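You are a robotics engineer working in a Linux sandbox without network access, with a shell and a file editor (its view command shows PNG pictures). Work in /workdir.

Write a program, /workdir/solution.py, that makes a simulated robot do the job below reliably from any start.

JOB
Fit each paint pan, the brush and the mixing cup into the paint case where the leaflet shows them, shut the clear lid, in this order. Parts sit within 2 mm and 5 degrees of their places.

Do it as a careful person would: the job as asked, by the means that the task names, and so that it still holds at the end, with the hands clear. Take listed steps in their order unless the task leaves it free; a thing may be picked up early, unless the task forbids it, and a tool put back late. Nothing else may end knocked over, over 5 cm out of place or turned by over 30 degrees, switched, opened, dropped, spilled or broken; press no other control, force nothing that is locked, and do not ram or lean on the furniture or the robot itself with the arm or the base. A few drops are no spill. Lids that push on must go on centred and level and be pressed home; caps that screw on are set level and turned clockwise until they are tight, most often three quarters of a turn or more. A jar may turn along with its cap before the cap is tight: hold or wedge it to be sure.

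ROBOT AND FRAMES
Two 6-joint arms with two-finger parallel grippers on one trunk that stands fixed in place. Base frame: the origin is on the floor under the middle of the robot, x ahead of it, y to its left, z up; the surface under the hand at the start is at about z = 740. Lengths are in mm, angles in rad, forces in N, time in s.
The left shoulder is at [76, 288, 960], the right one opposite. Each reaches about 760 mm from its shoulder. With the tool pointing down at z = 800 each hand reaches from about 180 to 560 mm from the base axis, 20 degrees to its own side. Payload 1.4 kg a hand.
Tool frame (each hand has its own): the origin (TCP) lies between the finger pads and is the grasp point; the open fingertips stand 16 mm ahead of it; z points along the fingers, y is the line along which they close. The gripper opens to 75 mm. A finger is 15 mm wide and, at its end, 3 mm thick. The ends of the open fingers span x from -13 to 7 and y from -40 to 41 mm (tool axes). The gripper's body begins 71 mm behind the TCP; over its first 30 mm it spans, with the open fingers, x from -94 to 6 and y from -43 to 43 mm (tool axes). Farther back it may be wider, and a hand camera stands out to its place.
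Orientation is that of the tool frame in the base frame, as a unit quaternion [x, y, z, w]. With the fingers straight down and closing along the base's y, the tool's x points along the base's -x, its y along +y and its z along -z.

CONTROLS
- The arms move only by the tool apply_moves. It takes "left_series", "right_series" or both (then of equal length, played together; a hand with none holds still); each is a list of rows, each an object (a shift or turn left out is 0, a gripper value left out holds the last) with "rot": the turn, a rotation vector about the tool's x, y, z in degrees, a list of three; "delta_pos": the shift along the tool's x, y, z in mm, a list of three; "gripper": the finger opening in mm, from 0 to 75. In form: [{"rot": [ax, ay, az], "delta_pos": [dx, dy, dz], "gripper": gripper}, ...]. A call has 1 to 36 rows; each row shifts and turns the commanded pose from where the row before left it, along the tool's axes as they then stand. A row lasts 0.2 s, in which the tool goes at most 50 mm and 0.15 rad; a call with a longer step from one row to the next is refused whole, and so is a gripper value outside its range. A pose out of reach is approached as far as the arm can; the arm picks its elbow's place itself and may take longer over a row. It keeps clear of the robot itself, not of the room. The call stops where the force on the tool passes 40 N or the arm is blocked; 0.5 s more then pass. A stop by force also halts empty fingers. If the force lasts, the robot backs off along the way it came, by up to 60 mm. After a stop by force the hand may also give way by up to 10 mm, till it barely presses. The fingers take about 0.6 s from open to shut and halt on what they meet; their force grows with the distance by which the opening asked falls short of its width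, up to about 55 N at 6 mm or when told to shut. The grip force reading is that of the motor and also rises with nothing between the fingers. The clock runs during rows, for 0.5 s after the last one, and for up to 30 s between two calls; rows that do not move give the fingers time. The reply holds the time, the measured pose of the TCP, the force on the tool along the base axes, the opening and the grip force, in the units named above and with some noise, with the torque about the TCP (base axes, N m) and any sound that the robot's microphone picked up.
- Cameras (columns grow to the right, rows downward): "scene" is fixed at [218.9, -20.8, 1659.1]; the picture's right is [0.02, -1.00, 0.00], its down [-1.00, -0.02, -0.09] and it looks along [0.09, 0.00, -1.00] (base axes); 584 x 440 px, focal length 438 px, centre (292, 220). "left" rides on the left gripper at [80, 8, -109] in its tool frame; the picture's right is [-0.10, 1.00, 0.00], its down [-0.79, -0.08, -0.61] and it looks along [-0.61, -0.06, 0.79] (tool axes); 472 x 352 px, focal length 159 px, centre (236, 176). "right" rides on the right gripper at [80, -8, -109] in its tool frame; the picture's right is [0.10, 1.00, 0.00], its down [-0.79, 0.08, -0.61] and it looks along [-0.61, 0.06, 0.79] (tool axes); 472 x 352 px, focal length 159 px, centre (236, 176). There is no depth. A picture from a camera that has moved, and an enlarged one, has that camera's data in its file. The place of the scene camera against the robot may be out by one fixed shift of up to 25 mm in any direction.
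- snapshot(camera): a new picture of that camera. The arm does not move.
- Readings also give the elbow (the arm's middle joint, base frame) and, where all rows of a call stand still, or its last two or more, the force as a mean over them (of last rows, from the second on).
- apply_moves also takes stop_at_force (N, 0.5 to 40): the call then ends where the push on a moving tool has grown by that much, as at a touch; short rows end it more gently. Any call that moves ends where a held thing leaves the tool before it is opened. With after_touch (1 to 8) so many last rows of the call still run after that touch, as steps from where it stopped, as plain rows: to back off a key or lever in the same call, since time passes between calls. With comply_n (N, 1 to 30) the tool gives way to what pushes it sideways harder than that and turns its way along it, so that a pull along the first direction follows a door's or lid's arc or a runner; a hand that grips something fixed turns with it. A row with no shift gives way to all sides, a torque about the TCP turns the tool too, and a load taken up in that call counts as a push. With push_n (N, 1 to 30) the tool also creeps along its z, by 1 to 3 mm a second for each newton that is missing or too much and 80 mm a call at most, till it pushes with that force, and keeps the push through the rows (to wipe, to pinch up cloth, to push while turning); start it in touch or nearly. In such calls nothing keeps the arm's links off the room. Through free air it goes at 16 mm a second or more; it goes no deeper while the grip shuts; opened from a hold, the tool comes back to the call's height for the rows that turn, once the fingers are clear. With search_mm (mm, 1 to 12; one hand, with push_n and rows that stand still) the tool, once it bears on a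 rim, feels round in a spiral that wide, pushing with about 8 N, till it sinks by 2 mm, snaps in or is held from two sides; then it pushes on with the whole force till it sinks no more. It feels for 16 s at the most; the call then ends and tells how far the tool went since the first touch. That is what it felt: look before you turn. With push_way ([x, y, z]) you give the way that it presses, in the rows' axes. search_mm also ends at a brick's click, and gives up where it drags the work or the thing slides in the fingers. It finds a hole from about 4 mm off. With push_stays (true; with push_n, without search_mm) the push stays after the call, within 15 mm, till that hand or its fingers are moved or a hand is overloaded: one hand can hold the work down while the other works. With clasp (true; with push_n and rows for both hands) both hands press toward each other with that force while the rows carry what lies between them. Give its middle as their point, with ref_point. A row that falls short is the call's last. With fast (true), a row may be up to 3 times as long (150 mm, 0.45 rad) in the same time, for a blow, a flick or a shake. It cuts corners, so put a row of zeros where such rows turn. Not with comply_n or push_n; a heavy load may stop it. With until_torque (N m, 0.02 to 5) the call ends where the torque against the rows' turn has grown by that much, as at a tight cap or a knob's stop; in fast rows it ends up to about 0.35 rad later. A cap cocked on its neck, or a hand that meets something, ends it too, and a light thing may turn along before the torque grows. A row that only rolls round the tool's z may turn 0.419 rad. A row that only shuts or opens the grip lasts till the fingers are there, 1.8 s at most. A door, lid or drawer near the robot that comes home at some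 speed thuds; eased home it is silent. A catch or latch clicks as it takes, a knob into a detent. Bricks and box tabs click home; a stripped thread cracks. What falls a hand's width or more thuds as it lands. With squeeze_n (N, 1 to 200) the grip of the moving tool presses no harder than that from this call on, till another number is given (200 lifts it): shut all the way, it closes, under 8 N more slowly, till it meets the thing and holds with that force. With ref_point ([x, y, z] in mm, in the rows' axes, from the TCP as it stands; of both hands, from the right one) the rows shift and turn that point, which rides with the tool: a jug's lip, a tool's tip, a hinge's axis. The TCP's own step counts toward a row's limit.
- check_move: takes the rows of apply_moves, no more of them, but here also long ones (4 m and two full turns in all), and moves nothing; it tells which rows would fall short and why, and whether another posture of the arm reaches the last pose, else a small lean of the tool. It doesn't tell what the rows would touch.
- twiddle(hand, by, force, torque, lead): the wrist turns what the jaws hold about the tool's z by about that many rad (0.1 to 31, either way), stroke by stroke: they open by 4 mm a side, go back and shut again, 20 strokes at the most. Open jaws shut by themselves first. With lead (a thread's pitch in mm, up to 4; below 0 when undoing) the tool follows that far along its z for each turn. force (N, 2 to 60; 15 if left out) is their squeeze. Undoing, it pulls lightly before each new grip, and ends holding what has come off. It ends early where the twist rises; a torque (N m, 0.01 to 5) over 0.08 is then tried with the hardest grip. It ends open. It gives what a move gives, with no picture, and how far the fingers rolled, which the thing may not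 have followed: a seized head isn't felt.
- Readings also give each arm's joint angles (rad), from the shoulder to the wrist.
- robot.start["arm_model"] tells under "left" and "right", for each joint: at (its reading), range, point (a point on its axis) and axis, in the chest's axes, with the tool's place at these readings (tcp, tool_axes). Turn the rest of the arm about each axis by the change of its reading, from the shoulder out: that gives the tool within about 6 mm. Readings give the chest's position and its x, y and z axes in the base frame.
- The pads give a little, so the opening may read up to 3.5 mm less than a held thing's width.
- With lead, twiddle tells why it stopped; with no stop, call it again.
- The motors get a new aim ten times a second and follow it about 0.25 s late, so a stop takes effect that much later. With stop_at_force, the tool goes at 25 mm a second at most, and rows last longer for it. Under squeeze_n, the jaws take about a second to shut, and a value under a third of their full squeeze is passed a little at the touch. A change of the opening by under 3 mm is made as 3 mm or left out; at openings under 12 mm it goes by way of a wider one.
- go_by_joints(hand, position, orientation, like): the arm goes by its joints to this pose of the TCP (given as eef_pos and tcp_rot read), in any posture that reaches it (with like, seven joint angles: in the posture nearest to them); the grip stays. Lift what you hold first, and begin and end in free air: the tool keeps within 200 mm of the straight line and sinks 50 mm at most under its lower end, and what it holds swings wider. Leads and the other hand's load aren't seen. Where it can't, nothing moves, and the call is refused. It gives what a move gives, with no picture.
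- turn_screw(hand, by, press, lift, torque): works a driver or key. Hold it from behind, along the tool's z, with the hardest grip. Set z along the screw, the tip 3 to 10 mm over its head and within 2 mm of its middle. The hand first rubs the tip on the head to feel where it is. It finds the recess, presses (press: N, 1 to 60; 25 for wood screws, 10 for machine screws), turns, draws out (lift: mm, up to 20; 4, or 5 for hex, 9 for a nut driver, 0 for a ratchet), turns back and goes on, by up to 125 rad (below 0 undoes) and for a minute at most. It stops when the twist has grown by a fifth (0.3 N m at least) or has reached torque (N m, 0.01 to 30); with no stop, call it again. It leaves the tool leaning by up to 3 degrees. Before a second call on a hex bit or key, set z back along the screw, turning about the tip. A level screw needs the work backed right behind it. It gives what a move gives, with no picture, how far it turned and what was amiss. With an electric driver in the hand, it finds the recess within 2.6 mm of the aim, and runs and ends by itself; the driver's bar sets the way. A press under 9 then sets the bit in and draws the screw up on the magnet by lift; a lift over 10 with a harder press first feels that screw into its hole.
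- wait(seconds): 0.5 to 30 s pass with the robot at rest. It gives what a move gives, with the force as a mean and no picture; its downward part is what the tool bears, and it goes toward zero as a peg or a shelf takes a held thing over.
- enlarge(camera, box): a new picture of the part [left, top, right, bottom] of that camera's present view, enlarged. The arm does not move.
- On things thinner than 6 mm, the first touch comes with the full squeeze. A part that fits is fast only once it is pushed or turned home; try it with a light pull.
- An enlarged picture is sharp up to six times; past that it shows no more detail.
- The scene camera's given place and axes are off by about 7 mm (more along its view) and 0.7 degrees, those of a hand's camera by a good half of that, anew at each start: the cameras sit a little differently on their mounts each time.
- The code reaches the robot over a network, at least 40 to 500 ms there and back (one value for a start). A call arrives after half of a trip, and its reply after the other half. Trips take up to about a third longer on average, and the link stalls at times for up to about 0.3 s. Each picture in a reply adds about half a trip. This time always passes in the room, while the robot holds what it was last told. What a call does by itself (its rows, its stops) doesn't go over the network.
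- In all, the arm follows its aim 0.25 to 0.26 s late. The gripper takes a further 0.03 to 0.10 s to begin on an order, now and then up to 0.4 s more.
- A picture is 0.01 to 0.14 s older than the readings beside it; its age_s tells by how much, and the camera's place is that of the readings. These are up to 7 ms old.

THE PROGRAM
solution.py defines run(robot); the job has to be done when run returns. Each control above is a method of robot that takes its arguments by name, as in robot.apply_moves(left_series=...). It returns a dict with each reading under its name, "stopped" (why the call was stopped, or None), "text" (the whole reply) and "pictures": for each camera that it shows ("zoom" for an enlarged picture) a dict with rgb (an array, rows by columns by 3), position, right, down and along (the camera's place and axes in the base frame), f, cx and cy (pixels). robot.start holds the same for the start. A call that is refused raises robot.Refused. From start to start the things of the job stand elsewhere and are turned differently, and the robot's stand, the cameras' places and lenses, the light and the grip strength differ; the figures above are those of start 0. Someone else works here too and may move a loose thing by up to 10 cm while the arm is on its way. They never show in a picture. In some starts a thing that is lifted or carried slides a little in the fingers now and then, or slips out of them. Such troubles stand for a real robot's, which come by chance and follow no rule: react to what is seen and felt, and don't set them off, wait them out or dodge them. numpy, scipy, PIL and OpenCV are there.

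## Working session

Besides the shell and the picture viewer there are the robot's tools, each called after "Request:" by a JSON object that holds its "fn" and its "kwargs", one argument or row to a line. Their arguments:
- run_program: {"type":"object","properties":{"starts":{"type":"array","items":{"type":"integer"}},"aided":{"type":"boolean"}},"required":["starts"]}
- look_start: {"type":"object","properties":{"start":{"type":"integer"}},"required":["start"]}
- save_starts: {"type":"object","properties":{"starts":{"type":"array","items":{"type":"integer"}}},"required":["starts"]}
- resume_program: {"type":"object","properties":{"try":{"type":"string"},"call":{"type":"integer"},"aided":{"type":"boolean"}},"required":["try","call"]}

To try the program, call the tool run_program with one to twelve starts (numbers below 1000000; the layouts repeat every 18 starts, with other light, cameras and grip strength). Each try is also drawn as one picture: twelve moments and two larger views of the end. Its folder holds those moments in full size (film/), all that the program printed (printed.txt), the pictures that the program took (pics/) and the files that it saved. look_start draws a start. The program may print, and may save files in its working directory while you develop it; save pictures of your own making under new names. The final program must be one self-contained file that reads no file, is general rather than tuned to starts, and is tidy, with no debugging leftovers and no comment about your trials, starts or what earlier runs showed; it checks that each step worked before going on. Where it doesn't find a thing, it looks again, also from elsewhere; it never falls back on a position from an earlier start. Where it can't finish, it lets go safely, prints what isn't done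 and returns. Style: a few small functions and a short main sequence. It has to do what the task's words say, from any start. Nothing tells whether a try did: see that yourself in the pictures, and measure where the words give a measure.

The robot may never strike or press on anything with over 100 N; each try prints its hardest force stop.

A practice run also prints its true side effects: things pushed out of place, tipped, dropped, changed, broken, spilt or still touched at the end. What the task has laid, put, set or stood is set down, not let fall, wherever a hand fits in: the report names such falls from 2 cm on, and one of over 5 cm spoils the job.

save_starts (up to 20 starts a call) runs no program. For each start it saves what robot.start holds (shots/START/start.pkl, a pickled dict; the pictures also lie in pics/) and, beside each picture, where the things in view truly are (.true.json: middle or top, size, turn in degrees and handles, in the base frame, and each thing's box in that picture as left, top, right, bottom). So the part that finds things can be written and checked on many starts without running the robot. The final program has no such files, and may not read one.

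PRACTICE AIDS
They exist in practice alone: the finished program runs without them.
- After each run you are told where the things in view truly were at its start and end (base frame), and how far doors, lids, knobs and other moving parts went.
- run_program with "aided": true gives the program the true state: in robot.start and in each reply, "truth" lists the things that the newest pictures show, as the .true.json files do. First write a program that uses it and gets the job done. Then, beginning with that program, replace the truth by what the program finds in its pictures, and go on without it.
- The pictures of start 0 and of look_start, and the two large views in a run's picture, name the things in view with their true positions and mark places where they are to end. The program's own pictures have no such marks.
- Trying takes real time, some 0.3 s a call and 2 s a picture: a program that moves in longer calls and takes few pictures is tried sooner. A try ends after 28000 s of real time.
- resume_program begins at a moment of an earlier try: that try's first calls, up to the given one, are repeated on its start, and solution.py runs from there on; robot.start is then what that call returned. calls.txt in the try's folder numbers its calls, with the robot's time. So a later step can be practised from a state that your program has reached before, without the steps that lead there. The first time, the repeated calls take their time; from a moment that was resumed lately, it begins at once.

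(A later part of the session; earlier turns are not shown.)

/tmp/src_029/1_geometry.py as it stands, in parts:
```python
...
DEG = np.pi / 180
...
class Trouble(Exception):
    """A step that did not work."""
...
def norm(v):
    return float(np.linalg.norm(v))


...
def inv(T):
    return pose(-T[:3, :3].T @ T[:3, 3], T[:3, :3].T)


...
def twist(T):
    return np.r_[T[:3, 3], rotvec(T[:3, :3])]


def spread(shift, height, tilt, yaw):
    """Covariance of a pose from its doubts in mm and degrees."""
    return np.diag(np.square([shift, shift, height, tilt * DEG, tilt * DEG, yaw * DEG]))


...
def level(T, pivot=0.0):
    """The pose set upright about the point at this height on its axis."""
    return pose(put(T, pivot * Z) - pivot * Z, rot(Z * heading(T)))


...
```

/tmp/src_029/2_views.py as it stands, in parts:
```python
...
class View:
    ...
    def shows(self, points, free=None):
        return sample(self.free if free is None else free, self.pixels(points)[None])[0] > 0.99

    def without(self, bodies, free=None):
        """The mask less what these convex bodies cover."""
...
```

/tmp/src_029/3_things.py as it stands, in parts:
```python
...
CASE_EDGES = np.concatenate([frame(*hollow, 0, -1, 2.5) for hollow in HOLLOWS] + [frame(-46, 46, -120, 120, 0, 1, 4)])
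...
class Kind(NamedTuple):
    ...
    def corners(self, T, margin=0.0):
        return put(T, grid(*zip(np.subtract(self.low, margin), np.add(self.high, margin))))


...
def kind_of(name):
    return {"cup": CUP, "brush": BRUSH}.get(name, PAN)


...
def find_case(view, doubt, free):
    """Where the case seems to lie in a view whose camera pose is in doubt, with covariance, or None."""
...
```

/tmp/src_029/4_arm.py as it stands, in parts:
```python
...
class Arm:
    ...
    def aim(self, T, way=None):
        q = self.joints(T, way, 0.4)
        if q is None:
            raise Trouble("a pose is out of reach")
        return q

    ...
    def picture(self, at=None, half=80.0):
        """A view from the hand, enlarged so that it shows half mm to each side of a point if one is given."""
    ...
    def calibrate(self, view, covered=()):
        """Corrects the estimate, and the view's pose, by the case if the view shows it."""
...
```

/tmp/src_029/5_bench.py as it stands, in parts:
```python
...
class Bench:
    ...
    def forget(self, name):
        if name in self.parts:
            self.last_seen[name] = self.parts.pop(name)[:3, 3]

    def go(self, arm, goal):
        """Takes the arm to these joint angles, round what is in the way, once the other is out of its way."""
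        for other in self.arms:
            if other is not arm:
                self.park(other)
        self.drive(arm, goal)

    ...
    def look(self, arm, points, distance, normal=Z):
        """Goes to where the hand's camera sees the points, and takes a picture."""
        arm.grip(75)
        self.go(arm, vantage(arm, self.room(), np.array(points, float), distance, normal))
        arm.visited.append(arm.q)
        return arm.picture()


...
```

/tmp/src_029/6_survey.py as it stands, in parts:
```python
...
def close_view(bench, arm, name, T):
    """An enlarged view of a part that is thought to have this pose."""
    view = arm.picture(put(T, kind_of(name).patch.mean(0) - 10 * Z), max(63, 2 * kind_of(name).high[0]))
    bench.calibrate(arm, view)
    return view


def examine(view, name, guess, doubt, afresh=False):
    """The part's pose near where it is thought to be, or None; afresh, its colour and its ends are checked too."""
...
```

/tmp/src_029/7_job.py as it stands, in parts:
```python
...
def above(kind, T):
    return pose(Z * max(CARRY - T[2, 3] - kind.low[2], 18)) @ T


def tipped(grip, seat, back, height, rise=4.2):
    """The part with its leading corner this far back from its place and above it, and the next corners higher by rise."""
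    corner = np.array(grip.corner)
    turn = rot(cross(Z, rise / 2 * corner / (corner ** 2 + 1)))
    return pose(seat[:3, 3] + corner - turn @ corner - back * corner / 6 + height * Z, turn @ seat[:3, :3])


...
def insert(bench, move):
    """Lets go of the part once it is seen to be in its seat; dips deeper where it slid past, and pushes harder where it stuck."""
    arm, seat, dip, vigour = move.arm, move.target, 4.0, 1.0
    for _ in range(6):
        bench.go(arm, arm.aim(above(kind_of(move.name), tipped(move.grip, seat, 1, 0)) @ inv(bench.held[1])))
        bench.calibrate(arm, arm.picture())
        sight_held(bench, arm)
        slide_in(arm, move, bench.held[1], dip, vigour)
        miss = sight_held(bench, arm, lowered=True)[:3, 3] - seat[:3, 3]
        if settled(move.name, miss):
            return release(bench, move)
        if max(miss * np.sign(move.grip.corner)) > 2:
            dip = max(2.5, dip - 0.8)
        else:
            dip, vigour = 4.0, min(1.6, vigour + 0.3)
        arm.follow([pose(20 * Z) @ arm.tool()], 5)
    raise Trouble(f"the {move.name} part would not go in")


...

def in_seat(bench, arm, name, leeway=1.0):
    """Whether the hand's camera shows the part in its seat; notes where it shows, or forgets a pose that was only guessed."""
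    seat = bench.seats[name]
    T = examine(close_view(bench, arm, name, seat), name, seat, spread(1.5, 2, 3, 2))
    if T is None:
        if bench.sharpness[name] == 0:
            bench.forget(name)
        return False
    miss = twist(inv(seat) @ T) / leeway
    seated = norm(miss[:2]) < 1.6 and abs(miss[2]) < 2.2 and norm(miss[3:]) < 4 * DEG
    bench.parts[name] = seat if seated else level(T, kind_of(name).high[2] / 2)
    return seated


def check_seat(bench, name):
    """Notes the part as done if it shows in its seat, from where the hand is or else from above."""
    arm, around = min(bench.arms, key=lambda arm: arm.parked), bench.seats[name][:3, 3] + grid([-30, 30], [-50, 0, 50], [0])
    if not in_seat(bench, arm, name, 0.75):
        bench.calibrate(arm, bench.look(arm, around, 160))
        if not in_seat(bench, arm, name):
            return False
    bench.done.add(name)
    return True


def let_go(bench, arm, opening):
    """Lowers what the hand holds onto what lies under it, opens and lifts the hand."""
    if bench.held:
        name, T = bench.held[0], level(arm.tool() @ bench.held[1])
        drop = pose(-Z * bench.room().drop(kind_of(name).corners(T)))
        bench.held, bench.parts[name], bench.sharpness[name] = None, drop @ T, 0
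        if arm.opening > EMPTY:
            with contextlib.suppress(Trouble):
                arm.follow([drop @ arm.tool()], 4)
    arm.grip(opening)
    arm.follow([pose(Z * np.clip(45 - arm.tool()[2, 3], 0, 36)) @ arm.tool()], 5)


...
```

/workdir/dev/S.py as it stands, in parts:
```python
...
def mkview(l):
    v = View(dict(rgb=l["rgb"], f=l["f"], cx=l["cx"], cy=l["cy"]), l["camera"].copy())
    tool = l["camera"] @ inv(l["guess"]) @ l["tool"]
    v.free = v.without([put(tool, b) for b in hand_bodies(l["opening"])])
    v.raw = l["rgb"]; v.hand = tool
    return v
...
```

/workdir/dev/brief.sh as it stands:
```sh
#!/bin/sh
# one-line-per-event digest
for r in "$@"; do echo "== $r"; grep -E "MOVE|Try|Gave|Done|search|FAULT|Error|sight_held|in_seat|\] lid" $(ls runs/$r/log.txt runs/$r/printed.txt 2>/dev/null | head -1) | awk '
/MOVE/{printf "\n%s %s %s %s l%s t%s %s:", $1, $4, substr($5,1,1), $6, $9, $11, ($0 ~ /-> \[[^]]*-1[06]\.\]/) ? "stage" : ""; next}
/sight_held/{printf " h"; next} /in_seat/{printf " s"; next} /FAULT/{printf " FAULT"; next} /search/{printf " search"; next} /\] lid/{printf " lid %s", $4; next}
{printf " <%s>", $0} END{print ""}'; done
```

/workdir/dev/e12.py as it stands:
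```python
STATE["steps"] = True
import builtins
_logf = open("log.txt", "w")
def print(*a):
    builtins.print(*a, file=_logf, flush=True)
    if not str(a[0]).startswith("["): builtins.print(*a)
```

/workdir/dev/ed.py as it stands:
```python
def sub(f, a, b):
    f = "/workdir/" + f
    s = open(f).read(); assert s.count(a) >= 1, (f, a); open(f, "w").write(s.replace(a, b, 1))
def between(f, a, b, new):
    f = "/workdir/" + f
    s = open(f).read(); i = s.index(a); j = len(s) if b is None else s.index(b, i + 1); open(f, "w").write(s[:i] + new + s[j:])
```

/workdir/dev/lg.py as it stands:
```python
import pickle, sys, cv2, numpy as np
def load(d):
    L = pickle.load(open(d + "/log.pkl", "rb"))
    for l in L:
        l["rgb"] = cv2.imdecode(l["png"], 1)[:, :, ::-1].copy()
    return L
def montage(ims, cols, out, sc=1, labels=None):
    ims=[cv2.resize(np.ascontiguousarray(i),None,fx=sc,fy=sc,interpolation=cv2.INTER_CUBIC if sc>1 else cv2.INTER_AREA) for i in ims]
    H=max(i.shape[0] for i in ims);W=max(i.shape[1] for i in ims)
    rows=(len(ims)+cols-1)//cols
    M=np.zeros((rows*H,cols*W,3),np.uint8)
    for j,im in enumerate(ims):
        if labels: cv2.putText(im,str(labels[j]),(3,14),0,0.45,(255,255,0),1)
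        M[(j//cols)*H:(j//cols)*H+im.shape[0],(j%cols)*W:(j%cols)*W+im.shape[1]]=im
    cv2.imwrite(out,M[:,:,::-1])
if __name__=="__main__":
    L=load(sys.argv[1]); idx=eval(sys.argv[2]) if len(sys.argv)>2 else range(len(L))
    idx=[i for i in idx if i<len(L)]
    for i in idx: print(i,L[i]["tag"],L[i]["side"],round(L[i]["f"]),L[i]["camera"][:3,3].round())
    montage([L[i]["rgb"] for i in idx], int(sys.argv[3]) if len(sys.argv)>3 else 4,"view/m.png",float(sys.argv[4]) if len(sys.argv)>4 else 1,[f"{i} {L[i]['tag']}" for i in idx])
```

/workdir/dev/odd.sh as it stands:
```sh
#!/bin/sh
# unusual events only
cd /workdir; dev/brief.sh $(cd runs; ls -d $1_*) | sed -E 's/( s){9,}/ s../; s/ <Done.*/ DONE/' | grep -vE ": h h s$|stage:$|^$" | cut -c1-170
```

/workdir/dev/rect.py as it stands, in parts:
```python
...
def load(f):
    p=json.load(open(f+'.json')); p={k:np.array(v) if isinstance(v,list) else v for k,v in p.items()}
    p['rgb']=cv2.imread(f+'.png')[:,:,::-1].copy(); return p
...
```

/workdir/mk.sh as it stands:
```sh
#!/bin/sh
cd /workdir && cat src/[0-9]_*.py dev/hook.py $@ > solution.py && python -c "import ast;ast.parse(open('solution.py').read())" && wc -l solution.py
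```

View /workdir/view/m.png

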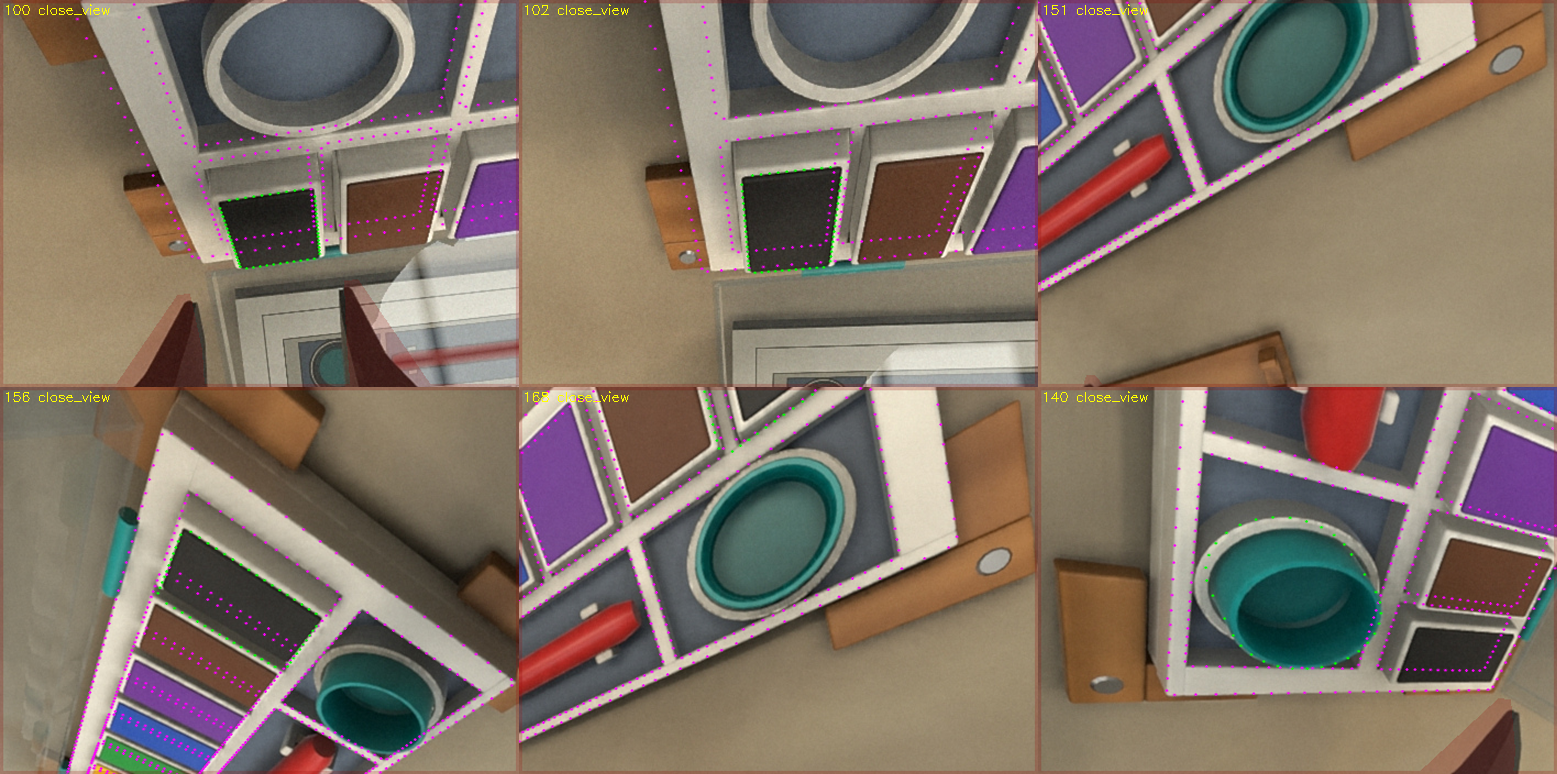

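```bash
cd /workdir && cat > dev/t_br2.py <<'E'
exec(open("/workdir/dev/S.py").read())
for r in sorted(glob.glob("runs/0"+sys.argv[1]+"_*")):
    L=pickle.load(open(r+"/log.pkl","rb")); S=pickle.load(open(r+"/sends.pkl","rb"))
    for i,l in enumerate(L[:-1]):
        n=L[i+1]
        if l.get("name")=="brush" and "sight_held" in l["tag"] and "in_seat" in n["tag"] and l["part"] is not None:
            s=[s for s in S if s["t"]<=l["t"]][-1]
            print(r[5:],l["side"][0],f"toolz_y {l['tool'][1,2]:+.2f} camy {l['camera'][1,3]:+.0f} held {l['part'][1,3]:.1f} z {l['part'][2,3]:.1f} (guess {l['part_guess'][1,3]:.1f}) after {n['part'][1,3]:.1f} shift {n['part'][1,3]-l['part'][1,3]:+.1f}",
              "at z=2: %.1f"%(l['part'][1,3]+(2-l['part'][2,3])*(l['camera'][1,3]+10)/(l['camera'][2,3])), "want-got",(s["want"]-s["got"])[1:3,3].round(1))
E
python dev/t_br2.py "2[4-9]"
```

```text
024_start19 r toolz_y +0.00 camy -76 held 28.3 z 1.1 (guess 28.2) after 27.8 shift -0.5 at z=2: 27.8 want-got [-0.3 -2.2]
024_start21 l toolz_y +0.00 camy -76 held 28.7 z 0.9 (guess 28.6) after 27.9 shift -0.7 at z=2: 28.1 want-got [-0.2 -2.1]
024_start23 l toolz_y +0.01 camy +83 held 27.8 z 1.6 (guess 27.8) after 29.0 shift +1.2 at z=2: 28.1 want-got [ 0.2 -2.9]
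024_start24 l toolz_y -0.36 camy +131 held 28.9 z 0.8 (guess 28.3) after 31.2 shift +2.3 at z=2: 30.9 want-got [ 0.2 -1.1]
024_start24 l toolz_y +0.01 camy +91 held 27.6 z 1.5 (guess 27.8) after 29.1 shift +1.5 at z=2: 28.1 want-got [ 0.2 -2.3]
025_start25 l toolz_y +0.01 camy +88 held 28.7 z 2.8 (guess 28.9) after 29.5 shift +0.8 at z=2: 28.0 want-got [-0.8 -3.7]
025_start25 l toolz_y +0.00 camy +87 held 27.7 z 2.1 (guess 27.9) after 28.1 shift +0.4 at z=2: 27.6 want-got [ 0.2 -3.5]
025_start27 l toolz_y +0.00 camy +90 held 28.2 z 2.4 (guess 28.3) after 28.7 shift +0.6 at z=2: 27.9 want-got [-0.4 -3.3]
025_start29 r toolz_y +0.02 camy -73 held 29.1 z 1.8 (guess 28.8) after 28.5 shift -0.6 at z=2: 29.0 want-got [-1.2 -3.5]
025_start30 l toolz_y +0.01 camy +83 held 27.5 z 2.9 (guess 27.6) after 27.8 shift +0.3 at z=2: 26.9 want-got [ 0.4 -3.5]
026_start31 l toolz_y -0.00 camy +86 held 27.8 z 3.1 (guess 27.8) after 28.3 shift +0.5 at z=2: 26.9 want-got [ 0.2 -4.1]
026_start34 r toolz_y +0.20 camy -100 held 27.4 z 2.7 (guess 27.2) after 27.8 shift +0.4 at z=2: 27.9 want-got [ 0.6 -3.6]
027_start32 r toolz_y +0.38 camy -115 held 28.5 z 4.1 (guess 28.6) after 29.9 shift +1.4 at z=2: 31.1 want-got [-0.4 -4.5]
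027_start32 l toolz_y +0.00 camy +99 held 28.1 z 2.1 (guess 28.1) after 28.7 shift +0.7 at z=2: 28.0 want-got [-0.1 -3.2]
028_start33 l toolz_y -0.36 camy +125 held 28.0 z 0.0 (guess 28.1) after 30.1 shift +2.1 at z=2: 31.0 want-got [ 0.1 -1. ]
028_start33 l toolz_y +0.00 camy +83 held 28.5 z 2.0 (guess 28.4) after 29.1 shift +0.6 at z=2: 28.5 want-got [-0.4 -2.6]
028_start38 l toolz_y +0.04 camy +83 held 27.1 z 2.7 (guess 27.2) after 27.6 shift +0.5 at z=2: 26.6 want-got [ 0.8 -3.2]
028_start40 r toolz_y +0.20 camy -95 held 29.0 z 2.6 (guess 28.8) after 29.2 shift +0.2 at z=2: 29.5 want-got [-0.8 -3.8]
028_start44 l toolz_y +0.00 camy +94 held 28.2 z 2.7 (guess 28.1) after 29.0 shift +0.8 at z=2: 27.6 want-got [-0.1 -3.2]
028_start46 l toolz_y -0.01 camy +86 held 29.1 z 2.4 (guess 29.1) after 30.5 shift +1.4 at z=2: 28.8 want-got [-0.8 -3.9]
028_start46 l toolz_y +0.00 camy +84 held 27.6 z 2.1 (guess 27.5) after 28.1 shift +0.5 at z=2: 27.5 want-got [ 0.6 -3.3]
028_start50 l toolz_y -0.36 camy +131 held 28.2 z 0.4 (guess 28.2) after 29.6 shift +1.4 at z=2: 30.7 want-got [-0.2 -1.3]
028_start50 l toolz_y +0.01 camy +90 held 28.0 z 2.5 (guess 28.0) after 28.8 shift +0.7 at z=2: 27.7 want-got [ 0.2 -3.7]
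028_start53 l toolz_y -0.21 camy +112 held 29.0 z 3.3 (guess 29.1) after 28.3 shift -0.7 at z=2: 27.5 want-got [-1.2 -4. ]
029_start36 r toolz_y +0.01 camy -78 held 27.5 z 1.9 (guess 27.5) after 27.2 shift -0.3 at z=2: 27.4 want-got [-0.4 -3.2]
029_start55 r toolz_y -0.00 camy -72 held 27.0 z 1.4 (guess 26.8) after 26.7 shift -0.3 at z=2: 26.7 want-got [ 0.6 -2.3]
029_start55 r toolz_y -0.00 camy -70 held 27.5 z 1.5 (guess 27.9) after 27.3 shift -0.3 at z=2: 27.3 want-got [-0.4 -2.8]
029_start57 l toolz_y +0.00 camy -65 held 28.5 z 2.2 (guess 28.6) after 28.5 shift +0.0 at z=2: 28.6 want-got [-0.4 -2.9]
029_start60 l toolz_y -0.36 camy +120 held 28.2 z 1.3 (guess 27.5) after 30.3 shift +2.1 at z=2: 29.2 want-got [ 0.5 -1.3]
029_start60 l toolz_y +0.00 camy +84 held 27.8 z 2.0 (guess 27.8) after 29.2 shift +1.3 at z=2: 27.8 want-got [ 0.2 -3. ]
029_start61 l toolz_y +0.00 camy +85 held 27.6 z 2.9 (guess 27.9) after 28.5 shift +0.9 at z=2: 27.0 want-got [ 0.2 -3.9]
029_start63 l toolz_y +0.03 camy +87 held 28.2 z 3.4 (guess 28.4) after 28.0 shift -0.2 at z=2: 27.2 want-got [-0.4 -4.4]
029_start65 r toolz_y +0.00 camy -68 held 27.6 z 2.9 (guess 27.4) after 27.8 shift +0.3 at z=2: 28.0 want-got [-0.  -4.2]
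029_start66 l toolz_y -0.00 camy +87 held 28.0 z 3.0 (guess 28.1) after 28.5 shift +0.5 at z=2: 27.2 want-got [-0.1 -4. ]
029_start67 l toolz_y +0.00 camy +89 held 27.5 z 3.3 (guess 27.6) after 28.6 shift +1.1 at z=2: 26.5 want-got [ 0.5 -3.8]
029_start70 r toolz_y +0.21 camy -99 held 27.8 z 3.1 (guess 27.5) after 28.5 shift +0.7 at z=2: 28.7 want-got [ 0.3 -4. ]
029_start71 l toolz_y -0.21 camy +118 held 27.5 z 2.4 (guess 27.6) after 27.8 shift +0.3 at z=2: 27.1 want-got [ 0.4 -3.5]
```

```bash
cd /workdir && cat > dev/t_calg.py <<'E'
exec(open("/workdir/dev/S.py").read())
import collections
C=collections.Counter(); ims=[];lab=[]
for r in sorted(glob.glob("runs/02[89]_*")):
    if "59" in r: continue
    L=load(r)
    for i,l in enumerate(L):
        t=l["tag"].split("/"); t=t[-2] if t[-1] in("close_view","look") else t[-1]
        if t not in("in_seat","sight_held","insert","check_seat","inspect","lid_angle") or not np.allclose(l["camera"],l["guess"]): continue
        v=mkview(l)
        cov=[kind_of(n).corners(T,1.0) for n,T in l["parts"].items() if norm(T[:2,3])<220]+([kind_of(l["held"][0]).corners(l["tool"]@l["held"][1],4.0)] if l["held"] else [])
        free=v.without(cov); n=v.shows(CASE_EDGES[:,0],free).sum()
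        if n<=70: C[t,"few",n//10*10]+=1; continue
        f=find_case(v,spread(1.6,1,0.3,0.7),free)
        C[t,"ok" if f else "no"]+=1
        print(r[5:],i+1,t,n,f and (twist(f[0])*[1,1,1,57,57,57]).round(1))
print(sorted(C.items(),key=str))
E
python dev/t_calg.py
```

```text
028_start44 40 insert 669 [ 0.5 -1.1  1.7 -0.3 -0.1  0. ]
028_start44 125 in_seat 71 None
028_start46 35 sight_held 277 None
028_start53 122 sight_held 76 [-1.8  1.  -0.6  0.1 -0.1  0.2]
029_start36 92 sight_held 71 None
029_start65 117 in_seat 73 None
029_start71 124 sight_held 76 [-1.1  1.6 -0.6  0.1 -0.2 -0. ]
[(('check_seat', 'few', np.int64(60)), 1), (('in_seat', 'few', np.int64(0)), 7), (('in_seat', 'few', np.int64(10)), 5), (('in_seat', 'few', np.int64(20)), 3), (('in_seat', 'few', np.int64(30)), 12), (('in_seat', 'few', np.int64(40)), 16), (('in_seat', 'few', np.int64(50)), 15), (('in_seat', 'few', np.int64(60)), 14), (('in_seat', 'few', np.int64(70)), 2), (('in_seat', 'no'), 2), (('insert', 'ok'), 1), (('sight_held', 'few', np.int64(50)), 10), (('sight_held', 'few', np.int64(60)), 17), (('sight_held', 'few', np.int64(70)), 1), (('sight_held', 'no'), 2), (('sight_held', 'ok'), 2)]
```

```bash
cd /workdir && python - <<'E'
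exec(open("dev/ed.py").read())
f="src/7_job.py"
s=open(f).read()
a=s.index("def in_seat"); b=s.index("def let_go")
s=s[:a]+'''def in_seat(bench, arm, name, leeway=1.0):
    """Whether the hand's camera shows the part in its seat; notes where it shows, or forgets a pose that was only guessed.

    No wall holds the brush lengthwise, so it has the closest limit."""
    seat, (shift, turn) = bench.seats[name], {"brush": (1.25, 4), "cup": (1.6, 5)}.get(name, (1.6, 4))
    T = examine(close_view(bench, arm, name, seat), name, seat, spread(1.5, 2, 3, 2))
    if T is None:
        if bench.sharpness[name] == 0:
            bench.forget(name)
        return False
    miss = twist(inv(seat) @ T) / leeway
    seated = norm(miss[:2]) < shift and abs(miss[2]) < 2.2 and norm(miss[3:]) < turn * DEG
    bench.parts[name], bench.sharpness[name] = seat if seated else level(T, kind_of(name).high[2] / 2), np.inf
    return seated


def check_seat(bench, name):
    """Notes the part as done if it shows in its seat, from where the hand is or else in one of two looks from above."""
    arm = min(bench.arms, key=lambda arm: arm.parked)
    around = np.r_[kind_of(name).corners(bench.seats[name], 20), CASE_EDGES[::150, 0]]
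    for looks in range(3):
        if looks:
            bench.calibrate(arm, bench.look(arm, around, 170))
        if in_seat(bench, arm, name, 1.0 if looks else 0.75):
            bench.done.add(name)
            return True
    return False


'''+s[b:]
s=s.replace('''    for _ in range(6):
        bench.go(arm, arm.aim(above(kind_of(move.name), tipped(move.grip, seat, 1, 0)) @ inv(bench.held[1])))
        bench.calibrate(arm, arm.picture())
''','''    for repeat in range(6):
        bench.go(arm, arm.aim(above(kind_of(move.name), tipped(move.grip, seat, 1, 0)) @ inv(bench.held[1])))
        if not bench.calibrate(arm, arm.picture()) and repeat:
            raise Trouble("the case does not show where it stood")
''')
open(f,"w").write(s)
E
./mk.sh dev/e12.py; python - <<'E'
for s in (72,73,77,83,85,95,82,89,90,91): print(s, s%18, end="; ")
E
```

```text
1620 solution.py
72 0; 73 1; 77 5; 83 11; 85 13; 95 5; 82 10; 89 17; 90 0; 91 1; 
```

Request:
{"fn": "run_program", "kwargs": {
  "starts": [59,72,73,77,82,83,85,89]
}}

```text
start 59: the program ran to its end; ended at 1429 s after 503 calls; force stops 0; side effects: none; picture: runs/033_start59/film.png
truly, at the start (base frame, mm): red paint pan middle [338.0, -190.0, 747.0], turned -169.0 degrees; orange paint pan middle [285.0, 299.0, 747.0], turned 119.0 degrees; yellow paint pan middle [461.0, -303.0, 747.0], turned 62.0 degrees; green paint pan middle [566.0, 20.0, 747.0], turned 171.0 degrees; blue paint pan middle [536.0, 287.0, 747.0], turned -50.0 degrees; purple paint pan middle [594.0, -80.0, 747.0], turned -57.0 degrees; brown paint pan middle [343.0, 97.0, 747.0], turned 169.0 degrees; black paint pan middle [379.0, 173.0, 747.0], turned 90.0 degrees; paint brush middle [504.0, 199.0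, 746.0], turned 176.0 degrees; mixing cup middle [450.0, -216.0, 748.0], turned 144.0 degrees; clear lid middle [551.0, 0.0, 787.0], turned to 130.0 degrees (shut 0.0, open 130.0); paint case middle [465.0, 0.0, 749.0], turned -90.0 degrees; leaflet middle [734.0, 0.0, 873.0], turned -90.0 degrees
truly, at the end (base frame, mm): red paint pan middle [485.0, 97.0, 756.0], turned -90.0 degrees; orange paint pan middle [485.0, 69.0, 756.0], turned 90.0 degrees; yellow paint pan middle [485.0, 41.0, 756.0], turned -90.0 degrees; green paint pan middle [485.0, 14.0, 756.0], turned 90.0 degrees; blue paint pan middle [485.0, -14.0, 756.0], turned -90.0 degrees; purple paint pan middle [485.0, -42.0, 756.0], turned 90.0 degrees; brown paint pan middle [485.0, -71.0, 756.0], turned -90.0 degrees; black paint pan middle [485.0, -99.0, 756.0], turned 90.0 degrees; paint brush middle [442.0, 28.0, 758.0], turned -90.0 degrees; mixing cup middle [441.0, -87.0, 757.0], turned -162.0 degrees; clear lid middle [464.0, -1.0, 765.0], turned to -0.0 degrees (shut 0.0, open 130.0)
truly, parts that move: clear lid turns from 0 (shut) to 130 (open) degrees: 130 at the start, -0 to 130 on the way, -0 at the end
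Trying again: another part lies in the way.
Done: all parts are in their places and the lid is shut.

start 72: the program ran to its end; ended at 1154 s after 491 calls; force stops 0; side effects: none; picture: runs/033_start72/film.png
truly, at the start (base frame, mm): red paint pan middle [510.0, -63.0, 747.0], turned -46.0 degrees; orange paint pan middle [537.0, 52.0, 747.0], turned -134.0 degrees; yellow paint pan middle [312.0, -233.0, 747.0], turned 64.0 degrees; green paint pan middle [301.0, 242.0, 747.0], turned 61.0 degrees; blue paint pan middle [512.0, 174.0, 747.0], turned -106.0 degrees; purple paint pan middle [322.0, -61.0, 747.0], turned 155.0 degrees; brown paint pan middle [231.0, -43.0, 747.0], turned 94.0 degrees; black paint pan middle [260.0, 80.0, 747.0], turned 101.0 degrees; paint brush middle [274.0, -171.0, 746.0], turned 177.0 degrees; mixing cup middle [522.0, -199.0, 748.0], turned 110.0 degrees; clear lid middle [501.0, 0.0, 787.0], turned to 130.0 degrees (shut 0.0, open 130.0); paint case middle [415.0, 0.0, 749.0], turned -90.0 degrees; leaflet middle [684.0, 0.0, 873.0], turned -90.0 degrees
truly, at the end (base frame, mm): red paint pan middle [434.0, 98.0, 756.0], turned -90.0 degrees; orange paint pan middle [435.0, 70.0, 756.0], turned -90.0 degrees; yellow paint pan middle [434.0, 42.0, 756.0], turned 90.0 degrees; green paint pan middle [434.0, 14.0, 756.0], turned -90.0 degrees; blue paint pan middle [434.0, -14.0, 756.0], turned 90.0 degrees; purple paint pan middle [434.0, -42.0, 756.0], turned 90.0 degrees; brown paint pan middle [434.0, -70.0, 756.0], turned 90.0 degrees; black paint pan middle [435.0, -98.0, 756.0], turned 90.0 degrees; paint brush middle [392.0, 27.0, 758.0], turned -90.0 degrees; mixing cup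 middle [391.0, -86.0, 757.0], turned -175.0 degrees; clear lid middle [414.0, 0.0, 765.0], turned to -0.0 degrees (shut 0.0, open 130.0)
truly, parts that move: clear lid turns from 0 (shut) to 130 (open) degrees: 130 at the start, -0 to 130 on the way, -0 at the end
Done: all parts are in their places and the lid is shut.

start 73: the program ran to its end; ended at 1069 s after 410 calls; force stops 0; side effects: none; picture: runs/033_start73/film.png
truly, at the start (base frame, mm): red paint pan middle [436.0, -264.0, 747.0], turned 178.0 degrees; orange paint pan middle [519.0, 155.0, 747.0], turned -94.0 degrees; yellow paint pan middle [213.0, -135.0, 747.0], turned 44.0 degrees; green paint pan middle [531.0, 86.0, 747.0], turned -81.0 degrees; blue paint pan middle [329.0, 19.0, 747.0], turned -52.0 degrees; purple paint pan middle [309.0, -270.0, 747.0], turned -70.0 degrees; brown paint pan middle [418.0, 214.0, 747.0], turned -103.0 degrees; black paint pan middle [254.0, 18.0, 747.0], turned 4.0 degrees; paint brush middle [430.0, -372.0, 746.0], turned 175.0 degrees; mixing cup middle [300.0, -165.0, 748.0], turned -140.0 degrees; clear lid middle [501.0, -50.0, 787.0], turned to 130.0 degrees (shut 0.0, open 130.0); paint case middle [415.0, -50.0, 749.0], turned -90.0 degrees; leaflet middle [680.0, 42.0, 873.0], turned -91.0 degrees
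truly, at the end (base frame, mm): red paint pan middle [435.0, 47.0, 756.0], turned 90.0 degrees; orange paint pan middle [435.0, 19.0, 756.0], turned -90.0 degrees; yellow paint pan middle [434.0, -8.0, 756.0], turned 90.0 degrees; green paint pan middle [435.0, -36.0, 756.0], turned 90.0 degrees; blue paint pan middle [435.0, -65.0, 756.0], turned -90.0 degrees; purple paint pan middle [435.0, -93.0, 756.0], turned 90.0 degrees; brown paint pan middle [435.0, -121.0, 756.0], turned -90.0 degrees; black paint pan middle [434.0, -149.0, 756.0], turned -90.0 degrees; paint brush middle [391.0, -23.0, 758.0], turned -90.0 degrees; mixing cup middle [391.0, -136.0, 757.0], turned -170.0 degrees; clear lid middle [414.0, -51.0, 765.0], turned to -0.0 degrees (shut 0.0, open 130.0); paint case middle [415.0, -51.0, 749.0], turned -90.0 degrees
truly, parts that move: clear lid turns from 0 (shut) to 130 (open) degrees: 130 at the start, 0 to 130 on the way, -0 at the end
Done: all parts are in their places and the lid is shut.

start 77: the program ran to its end; ended at 1402 s after 522 calls; force stops 0; side effects: none; picture: runs/033_start77/film.png
truly, at the start (base frame, mm): red paint pan middle [338.0, -190.0, 747.0], turned -169.0 degrees; orange paint pan middle [285.0, 299.0, 747.0], turned 119.0 degrees; yellow paint pan middle [461.0, -303.0, 747.0], turned 62.0 degrees; green paint pan middle [566.0, 20.0, 747.0], turned 171.0 degrees; blue paint pan middle [536.0, 287.0, 747.0], turned -50.0 degrees; purple paint pan middle [594.0, -80.0, 747.0], turned -57.0 degrees; brown paint pan middle [343.0, 97.0, 747.0], turned 169.0 degrees; black paint pan middle [379.0, 173.0, 747.0], turned 90.0 degrees; paint brush middle [504.0, 199.0, 746.0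], turned 176.0 degrees; mixing cup middle [450.0, -216.0, 748.0], turned 144.0 degrees; clear lid middle [551.0, 0.0, 787.0], turned to 130.0 degrees (shut 0.0, open 130.0); paint case middle [465.0, 0.0, 749.0], turned -90.0 degrees
truly, at the end (base frame, mm): red paint pan middle [485.0, 97.0, 756.0], turned -90.0 degrees; orange paint pan middle [485.0, 69.0, 756.0], turned 90.0 degrees; yellow paint pan middle [485.0, 42.0, 756.0], turned -90.0 degrees; green paint pan middle [485.0, 13.0, 756.0], turned 90.0 degrees; blue paint pan middle [485.0, -14.0, 756.0], turned -90.0 degrees; purple paint pan middle [485.0, -43.0, 756.0], turned -90.0 degrees; brown paint pan middle [484.0, -71.0, 756.0], turned 90.0 degrees; black paint pan middle [485.0, -99.0, 756.0], turned 90.0 degrees; paint brush middle [441.0, 28.0, 758.0], turned -90.0 degrees; mixing cup middle [441.0, -87.0, 757.0], turned -162.0 degrees; clear lid middle [464.0, -1.0, 765.0], turned to -0.0 degrees (shut 0.0, open 130.0)
truly, parts that move: clear lid turns from 0 (shut) to 130 (open) degrees: 130 at the start, -0 to 130 on the way, -0 at the end
Done: all parts are in their places and the lid is shut.

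start 82: the program ran to its end; ended at 937 s after 385 calls; force stops 0; side effects: none; picture: runs/033_start82/film.png
truly, at the start (base frame, mm): red paint pan middle [370.0, -3.0, 747.0], turned -177.0 degrees; orange paint pan middle [483.0, 336.0, 747.0], turned -148.0 degrees; yellow paint pan middle [310.0, -103.0, 747.0], turned -5.0 degrees; green paint pan middle [282.0, 312.0, 747.0], turned -27.0 degrees; blue paint pan middle [305.0, 175.0, 747.0], turned -154.0 degrees; purple paint pan middle [406.0, -227.0, 747.0], turned 74.0 degrees; brown paint pan middle [290.0, 76.0, 747.0], turned 98.0 degrees; black paint pan middle [380.0, 231.0, 747.0], turned 81.0 degrees; paint brush middle [429.0, 378.0, 746.0], turned -55.0 degrees; mixing cup middle [566.0, -96.0, 748.0], turned -67.0 degrees; clear lid middle [551.0, 50.0, 787.0], turned to 130.0 degrees (shut 0.0, open 130.0); paint case middle [465.0, 50.0, 749.0], turned -90.0 degrees; leaflet middle [720.0, 42.0, 873.0], turned -93.0 degrees
truly, at the end (base frame, mm): red paint pan middle [485.0, 148.0, 756.0], turned 90.0 degrees; orange paint pan middle [485.0, 120.0, 756.0], turned 90.0 degrees; yellow paint pan middle [484.0, 91.0, 756.0], turned -90.0 degrees; green paint pan middle [484.0, 64.0, 756.0], turned -90.0 degrees; blue paint pan middle [484.0, 35.0, 756.0], turned 90.0 degrees; purple paint pan middle [484.0, 8.0, 756.0], turned 90.0 degrees; brown paint pan middle [485.0, -21.0, 756.0], turned 90.0 degrees; black paint pan middle [484.0, -48.0, 756.0], turned 90.0 degrees; paint brush middle [442.0, 77.0, 758.0], turned -90.0 degrees; mixing cup middle [441.0, -37.0, 757.0], turned -56.0 degrees; clear lid middle [464.0, 49.0, 765.0], turned to -0.0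 degrees (shut 0.0, open 130.0); paint case middle [464.0, 49.0, 749.0], turned -90.0 degrees
truly, parts that move: clear lid turns from 0 (shut) to 130 (open) degrees: 130 at the start, -0 to 130 on the way, -0 at the end
Done: all parts are in their places and the lid is shut.

start 83: the program ran to its end; ended at 1162 s after 506 calls; force stops 0; side effects: none; picture: runs/033_start83/film.png
truly, at the start (base frame, mm): red paint pan middle [475.0, -245.0, 747.0], turned 2.0 degrees; orange paint pan middle [271.0, 298.0, 747.0], turned -95.0 degrees; yellow paint pan middle [326.0, -32.0, 747.0], turned 60.0 degrees; green paint pan middle [476.0, 129.0, 747.0], turned -31.0 degrees; blue paint pan middle [320.0, 115.0, 747.0], turned -163.0 degrees; purple paint pan middle [519.0, -172.0, 747.0], turned -8.0 degrees; brown paint pan middle [287.0, 220.0, 747.0], turned -75.0 degrees; black paint pan middle [542.0, 281.0, 747.0], turned -142.0 degrees; paint brush middle [309.0, -349.0, 746.0], turned 82.0 degrees; mixing cup middle [309.0, -168.0, 748.0], turned -179.0 degrees; clear lid middle [501.0, -50.0, 787.0], turned to 130.0 degrees (shut 0.0, open 130.0); paint case middle [415.0, -50.0, 749.0], turned -90.0 degrees; leaflet middle [684.0, -50.0, 873.0], turned -90.0 degrees
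truly, at the end (base frame, mm): red paint pan middle [434.0, 48.0, 756.0], turned -90.0 degrees; orange paint pan middle [434.0, 20.0, 756.0], turned 90.0 degrees; yellow paint pan middle [434.0, -8.0, 756.0], turned -90.0 degrees; green paint pan middle [435.0, -36.0, 756.0], turned -90.0 degrees; blue paint pan middle [434.0, -64.0, 756.0], turned 90.0 degrees; purple paint pan middle [434.0, -92.0, 756.0], turned 90.0 degrees; brown paint pan middle [434.0, -120.0, 756.0], turned -90.0 degrees; black paint pan middle [434.0, -148.0, 756.0], turned 90.0 degrees; paint brush middle [391.0, -23.0, 758.0], turned -90.0 degrees; mixing cup middle [391.0, -136.0, 757.0], turned 169.0 degrees; clear lid middle [500.0, -50.0, 787.0], turned to 130.0 degrees (shut 0.0, open 130.0); paint case middle [414.0, -50.0, 749.0], turned -90.0 degrees
truly, parts that move: clear lid turns from 0 (shut) to 130 (open) degrees: 130 at the start, 2.5 to 130 on the way, 130 at the end
Gave up: not all parts stay in their places. Not done: brush, lid.

start 85: the program ran to its end; ended at 1068 s after 419 calls; force stops 0; side effects: none; picture: runs/033_start85/film.png
truly, at the start (base frame, mm): red paint pan middle [269.0, 57.0, 747.0], turned 9.0 degrees; orange paint pan middle [542.0, 111.0, 747.0], turned -50.0 degrees; yellow paint pan middle [448.0, -236.0, 747.0], turned 6.0 degrees; green paint pan middle [416.0, 324.0, 747.0], turned -33.0 degrees; blue paint pan middle [403.0, 243.0, 747.0], turned 121.0 degrees; purple paint pan middle [370.0, -336.0, 747.0], turned -85.0 degrees; brown paint pan middle [265.0, 218.0, 747.0], turned 96.0 degrees; black paint pan middle [572.0, 254.0, 747.0], turned -8.0 degrees; paint brush middle [263.0, 147.0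, 746.0], turned 156.0 degrees; mixing cup middle [348.0, -233.0, 748.0], turned 28.0 degrees; clear lid middle [501.0, 0.0, 787.0], turned to 130.0 degrees (shut 0.0, open 130.0); paint case middle [415.0, 0.0, 749.0], turned -90.0 degrees; leaflet middle [684.0, 0.0, 873.0], turned -90.0 degrees
truly, at the end (base frame, mm): red paint pan middle [435.0, 97.0, 756.0], turned 90.0 degrees; orange paint pan middle [435.0, 70.0, 756.0], turned -90.0 degrees; yellow paint pan middle [434.0, 42.0, 756.0], turned 90.0 degrees; green paint pan middle [435.0, 13.0, 756.0], turned -90.0 degrees; blue paint pan middle [435.0, -15.0, 756.0], turned 90.0 degrees; purple paint pan middle [434.0, -42.0, 756.0], turned 90.0 degrees; brown paint pan middle [435.0, -70.0, 756.0], turned 90.0 degrees; black paint pan middle [435.0, -98.0, 756.0], turned -90.0 degrees; paint brush middle [391.0, 28.0, 758.0], turned -90.0 degrees; mixing cup middle [391.0, -86.0, 757.0], turned 1.0 degrees; clear lid middle [414.0, -1.0, 765.0], turned to -0.0 degrees (shut 0.0, open 130.0)
truly, parts that move: clear lid turns from 0 (shut) to 130 (open) degrees: 130 at the start, -0 to 130 on the way, -0 at the end
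Done: all parts are in their places and the lid is shut.

start 89: the program ran to its end; ended at 1293 s after 487 calls; force stops 0; side effects: none; picture: runs/033_start89/film.png
truly, at the start (base frame, mm): red paint pan middle [633.0, -203.0, 747.0], turned 163.0 degrees; orange paint pan middle [415.0, 197.0, 747.0], turned -80.0 degrees; yellow paint pan middle [486.0, -123.0, 747.0], turned 175.0 degrees; green paint pan middle [602.0, 303.0, 747.0], turned 25.0 degrees; blue paint pan middle [429.0, 371.0, 747.0], turned 100.0 degrees; purple paint pan middle [389.0, 3.0, 747.0], turned -86.0 degrees; brown paint pan middle [518.0, 291.0, 747.0], turned 49.0 degrees; black paint pan middle [481.0, 165.0, 747.0], turned 45.0 degrees; paint brush middle [428.0, 283.0, 746.0], turned -35.0 degrees; mixing cup middle [718.0, -247.0, 748.0], turned 65.0 degrees; clear lid middle [651.0, 100.0, 787.0], turned to 130.0 degrees (shut 0.0, open 130.0)
truly, at the end (base frame, mm): red paint pan middle [585.0, 198.0, 756.0], turned -90.0 degrees; orange paint pan middle [585.0, 170.0, 756.0], turned 90.0 degrees; yellow paint pan middle [585.0, 142.0, 756.0], turned 90.0 degrees; green paint pan middle [584.0, 114.0, 756.0], turned -90.0 degrees; blue paint pan middle [585.0, 86.0, 756.0], turned -90.0 degrees; purple paint pan middle [585.0, 58.0, 756.0], turned -90.0 degrees; brown paint pan middle [585.0, 30.0, 756.0], turned 90.0 degrees; black paint pan middle [585.0, 2.0, 756.0], turned 90.0 degrees; paint brush middle [542.0, 126.0, 758.0], turned -90.0 degrees; mixing cup middle [541.0, 13.0, 757.0], turned 86.0 degrees; clear lid middle [564.0, 99.0, 765.0], turned to -0.0 degrees (shut 0.0, open 130.0)
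truly, parts that move: clear lid turns from 0 (shut) to 130 (open) degrees: 130 at the start, -0 to 130 on the way, -0 at the end
Trying again: another part lies in the way.
Done: all parts are in their places and the lid is shut.
```

```bash
cd /workdir && dev/odd.sh 033; python dev/t_insp.py 33
```

```text
== 033_start59
 search
[301s yellow l w36 l12 t7.5 :
[324s yellow l w36 l0 t7.5 : h h h h s lid 1.9
[505s green l w36 l30 t7.5 stage: <Trying again: another part lies in the way.>
[595s green r w24 l42 t7.5 stage: lid 128.8
[947s brown r w36 l12 t7.5 : h h h h s
[1039s black r w36 l30 t7.5 : h h s s
[1162s brush l w12 l0 t-4 : h h s s
[1258s cup r w32 l0 t7.5 : h h s.. lid 2.0 lid -0.6 DONE
== 033_start72
 search search lid 2.0
[203s red r w24 l22 t7.5 stage: lid 128.9
[431s yellow r w36 l22 t7.5 : h h h h s
[741s black r w36 l0 t7.5 : h h h h h h h h s
[935s cup r w32 l0 t7.5 : h h s.. lid 2.0 lid -0.3 DONE
== 033_start73
 search
[187s orange l w36 l12 t7.5 :
[304s yellow r w36 l12 t7.5 : h h s lid 2.1
[398s green l w24 l22 t7.5 stage: lid 129.5
[570s blue l w36 l12 t7.5 : h h h h s
[839s brush r w12 l0 t-4 :
[904s cup r w32 l0 t7.5 : h h s.. lid 2.0 lid -0.2 DONE
== 033_start77
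 search
[157s red l w24 l22 t7.5 :
[339s yellow l w36 l12 t7.5 : h h h h h h h h h h s lid 1.9
[612s purple r w24 l30 t7.5 stage: lid 128.3
[860s purple l w36 l12 t7.5 : h h h h s
[1209s cup r w32 l0 t7.5 : h h s.. lid 2.0 lid -0.6 DONE
== 033_start82
 search search
[656s cup r w32 l-22 t7.5 : search
[754s cup r w32 l0 t7.5 : h h s.. lid 2.0 lid -0.3 DONE
== 033_start83
 search
[116s red r w24 l12 t7.5 : h h h h s
[200s orange l w36 l0 t7.5 : search
[296s yellow l w36 l0 t7.5 : h h h h s
[439s blue l w36 l12 t7.5 : h h s lid 2.0
[546s purple r w36 l12 t7.5 stage: lid 129.6
[660s purple r w36 l0 t7.5 : h h h h s
[868s brush r w12 l0 t-4 : h h h h s
[946s cup r w32 l0 t7.5 : h h s..
[1090s brush r w12 l0 t-4 : h h s.. <Gave up: not all parts stay in their places. Not done: brush, lid.>
== 033_start85
 search
[121s red l w24 l0 t7.5 : h h s lid 2.1
[232s orange l w36 l22 t7.5 stage: lid 132.3
[445s green l w36 l0 t7.5 :
[887s cup r w32 l0 t7.5 : h h h h s.. lid 2.0 lid -0.4 DONE
== 033_start89
 search
[546s green l w36 l22 t7.5 : h h h h h h s
[805s brown l w24 l12 t7.5 stage: <Trying again: another part lies in the way.>
[1124s cup r w32 l22 t7.5 : h h s.. lid 2.0 lid -0.4 DONE
033_start59 #114 black 4.2/-0.2/7.8F
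033_start72 
033_start73 #127 cup 2.1/-1.7/6.2
033_start77 
033_start82 #118 orange 1.9/0.6/1.6
033_start83 #155 brush 1.6/0.2/0.2
033_start85 
033_start89 #149 brown 1.9/0.2/0.8u; #153 brown 1.7/0.2/0.8u; #155 brown 3.0/-2.0/0.8u
```

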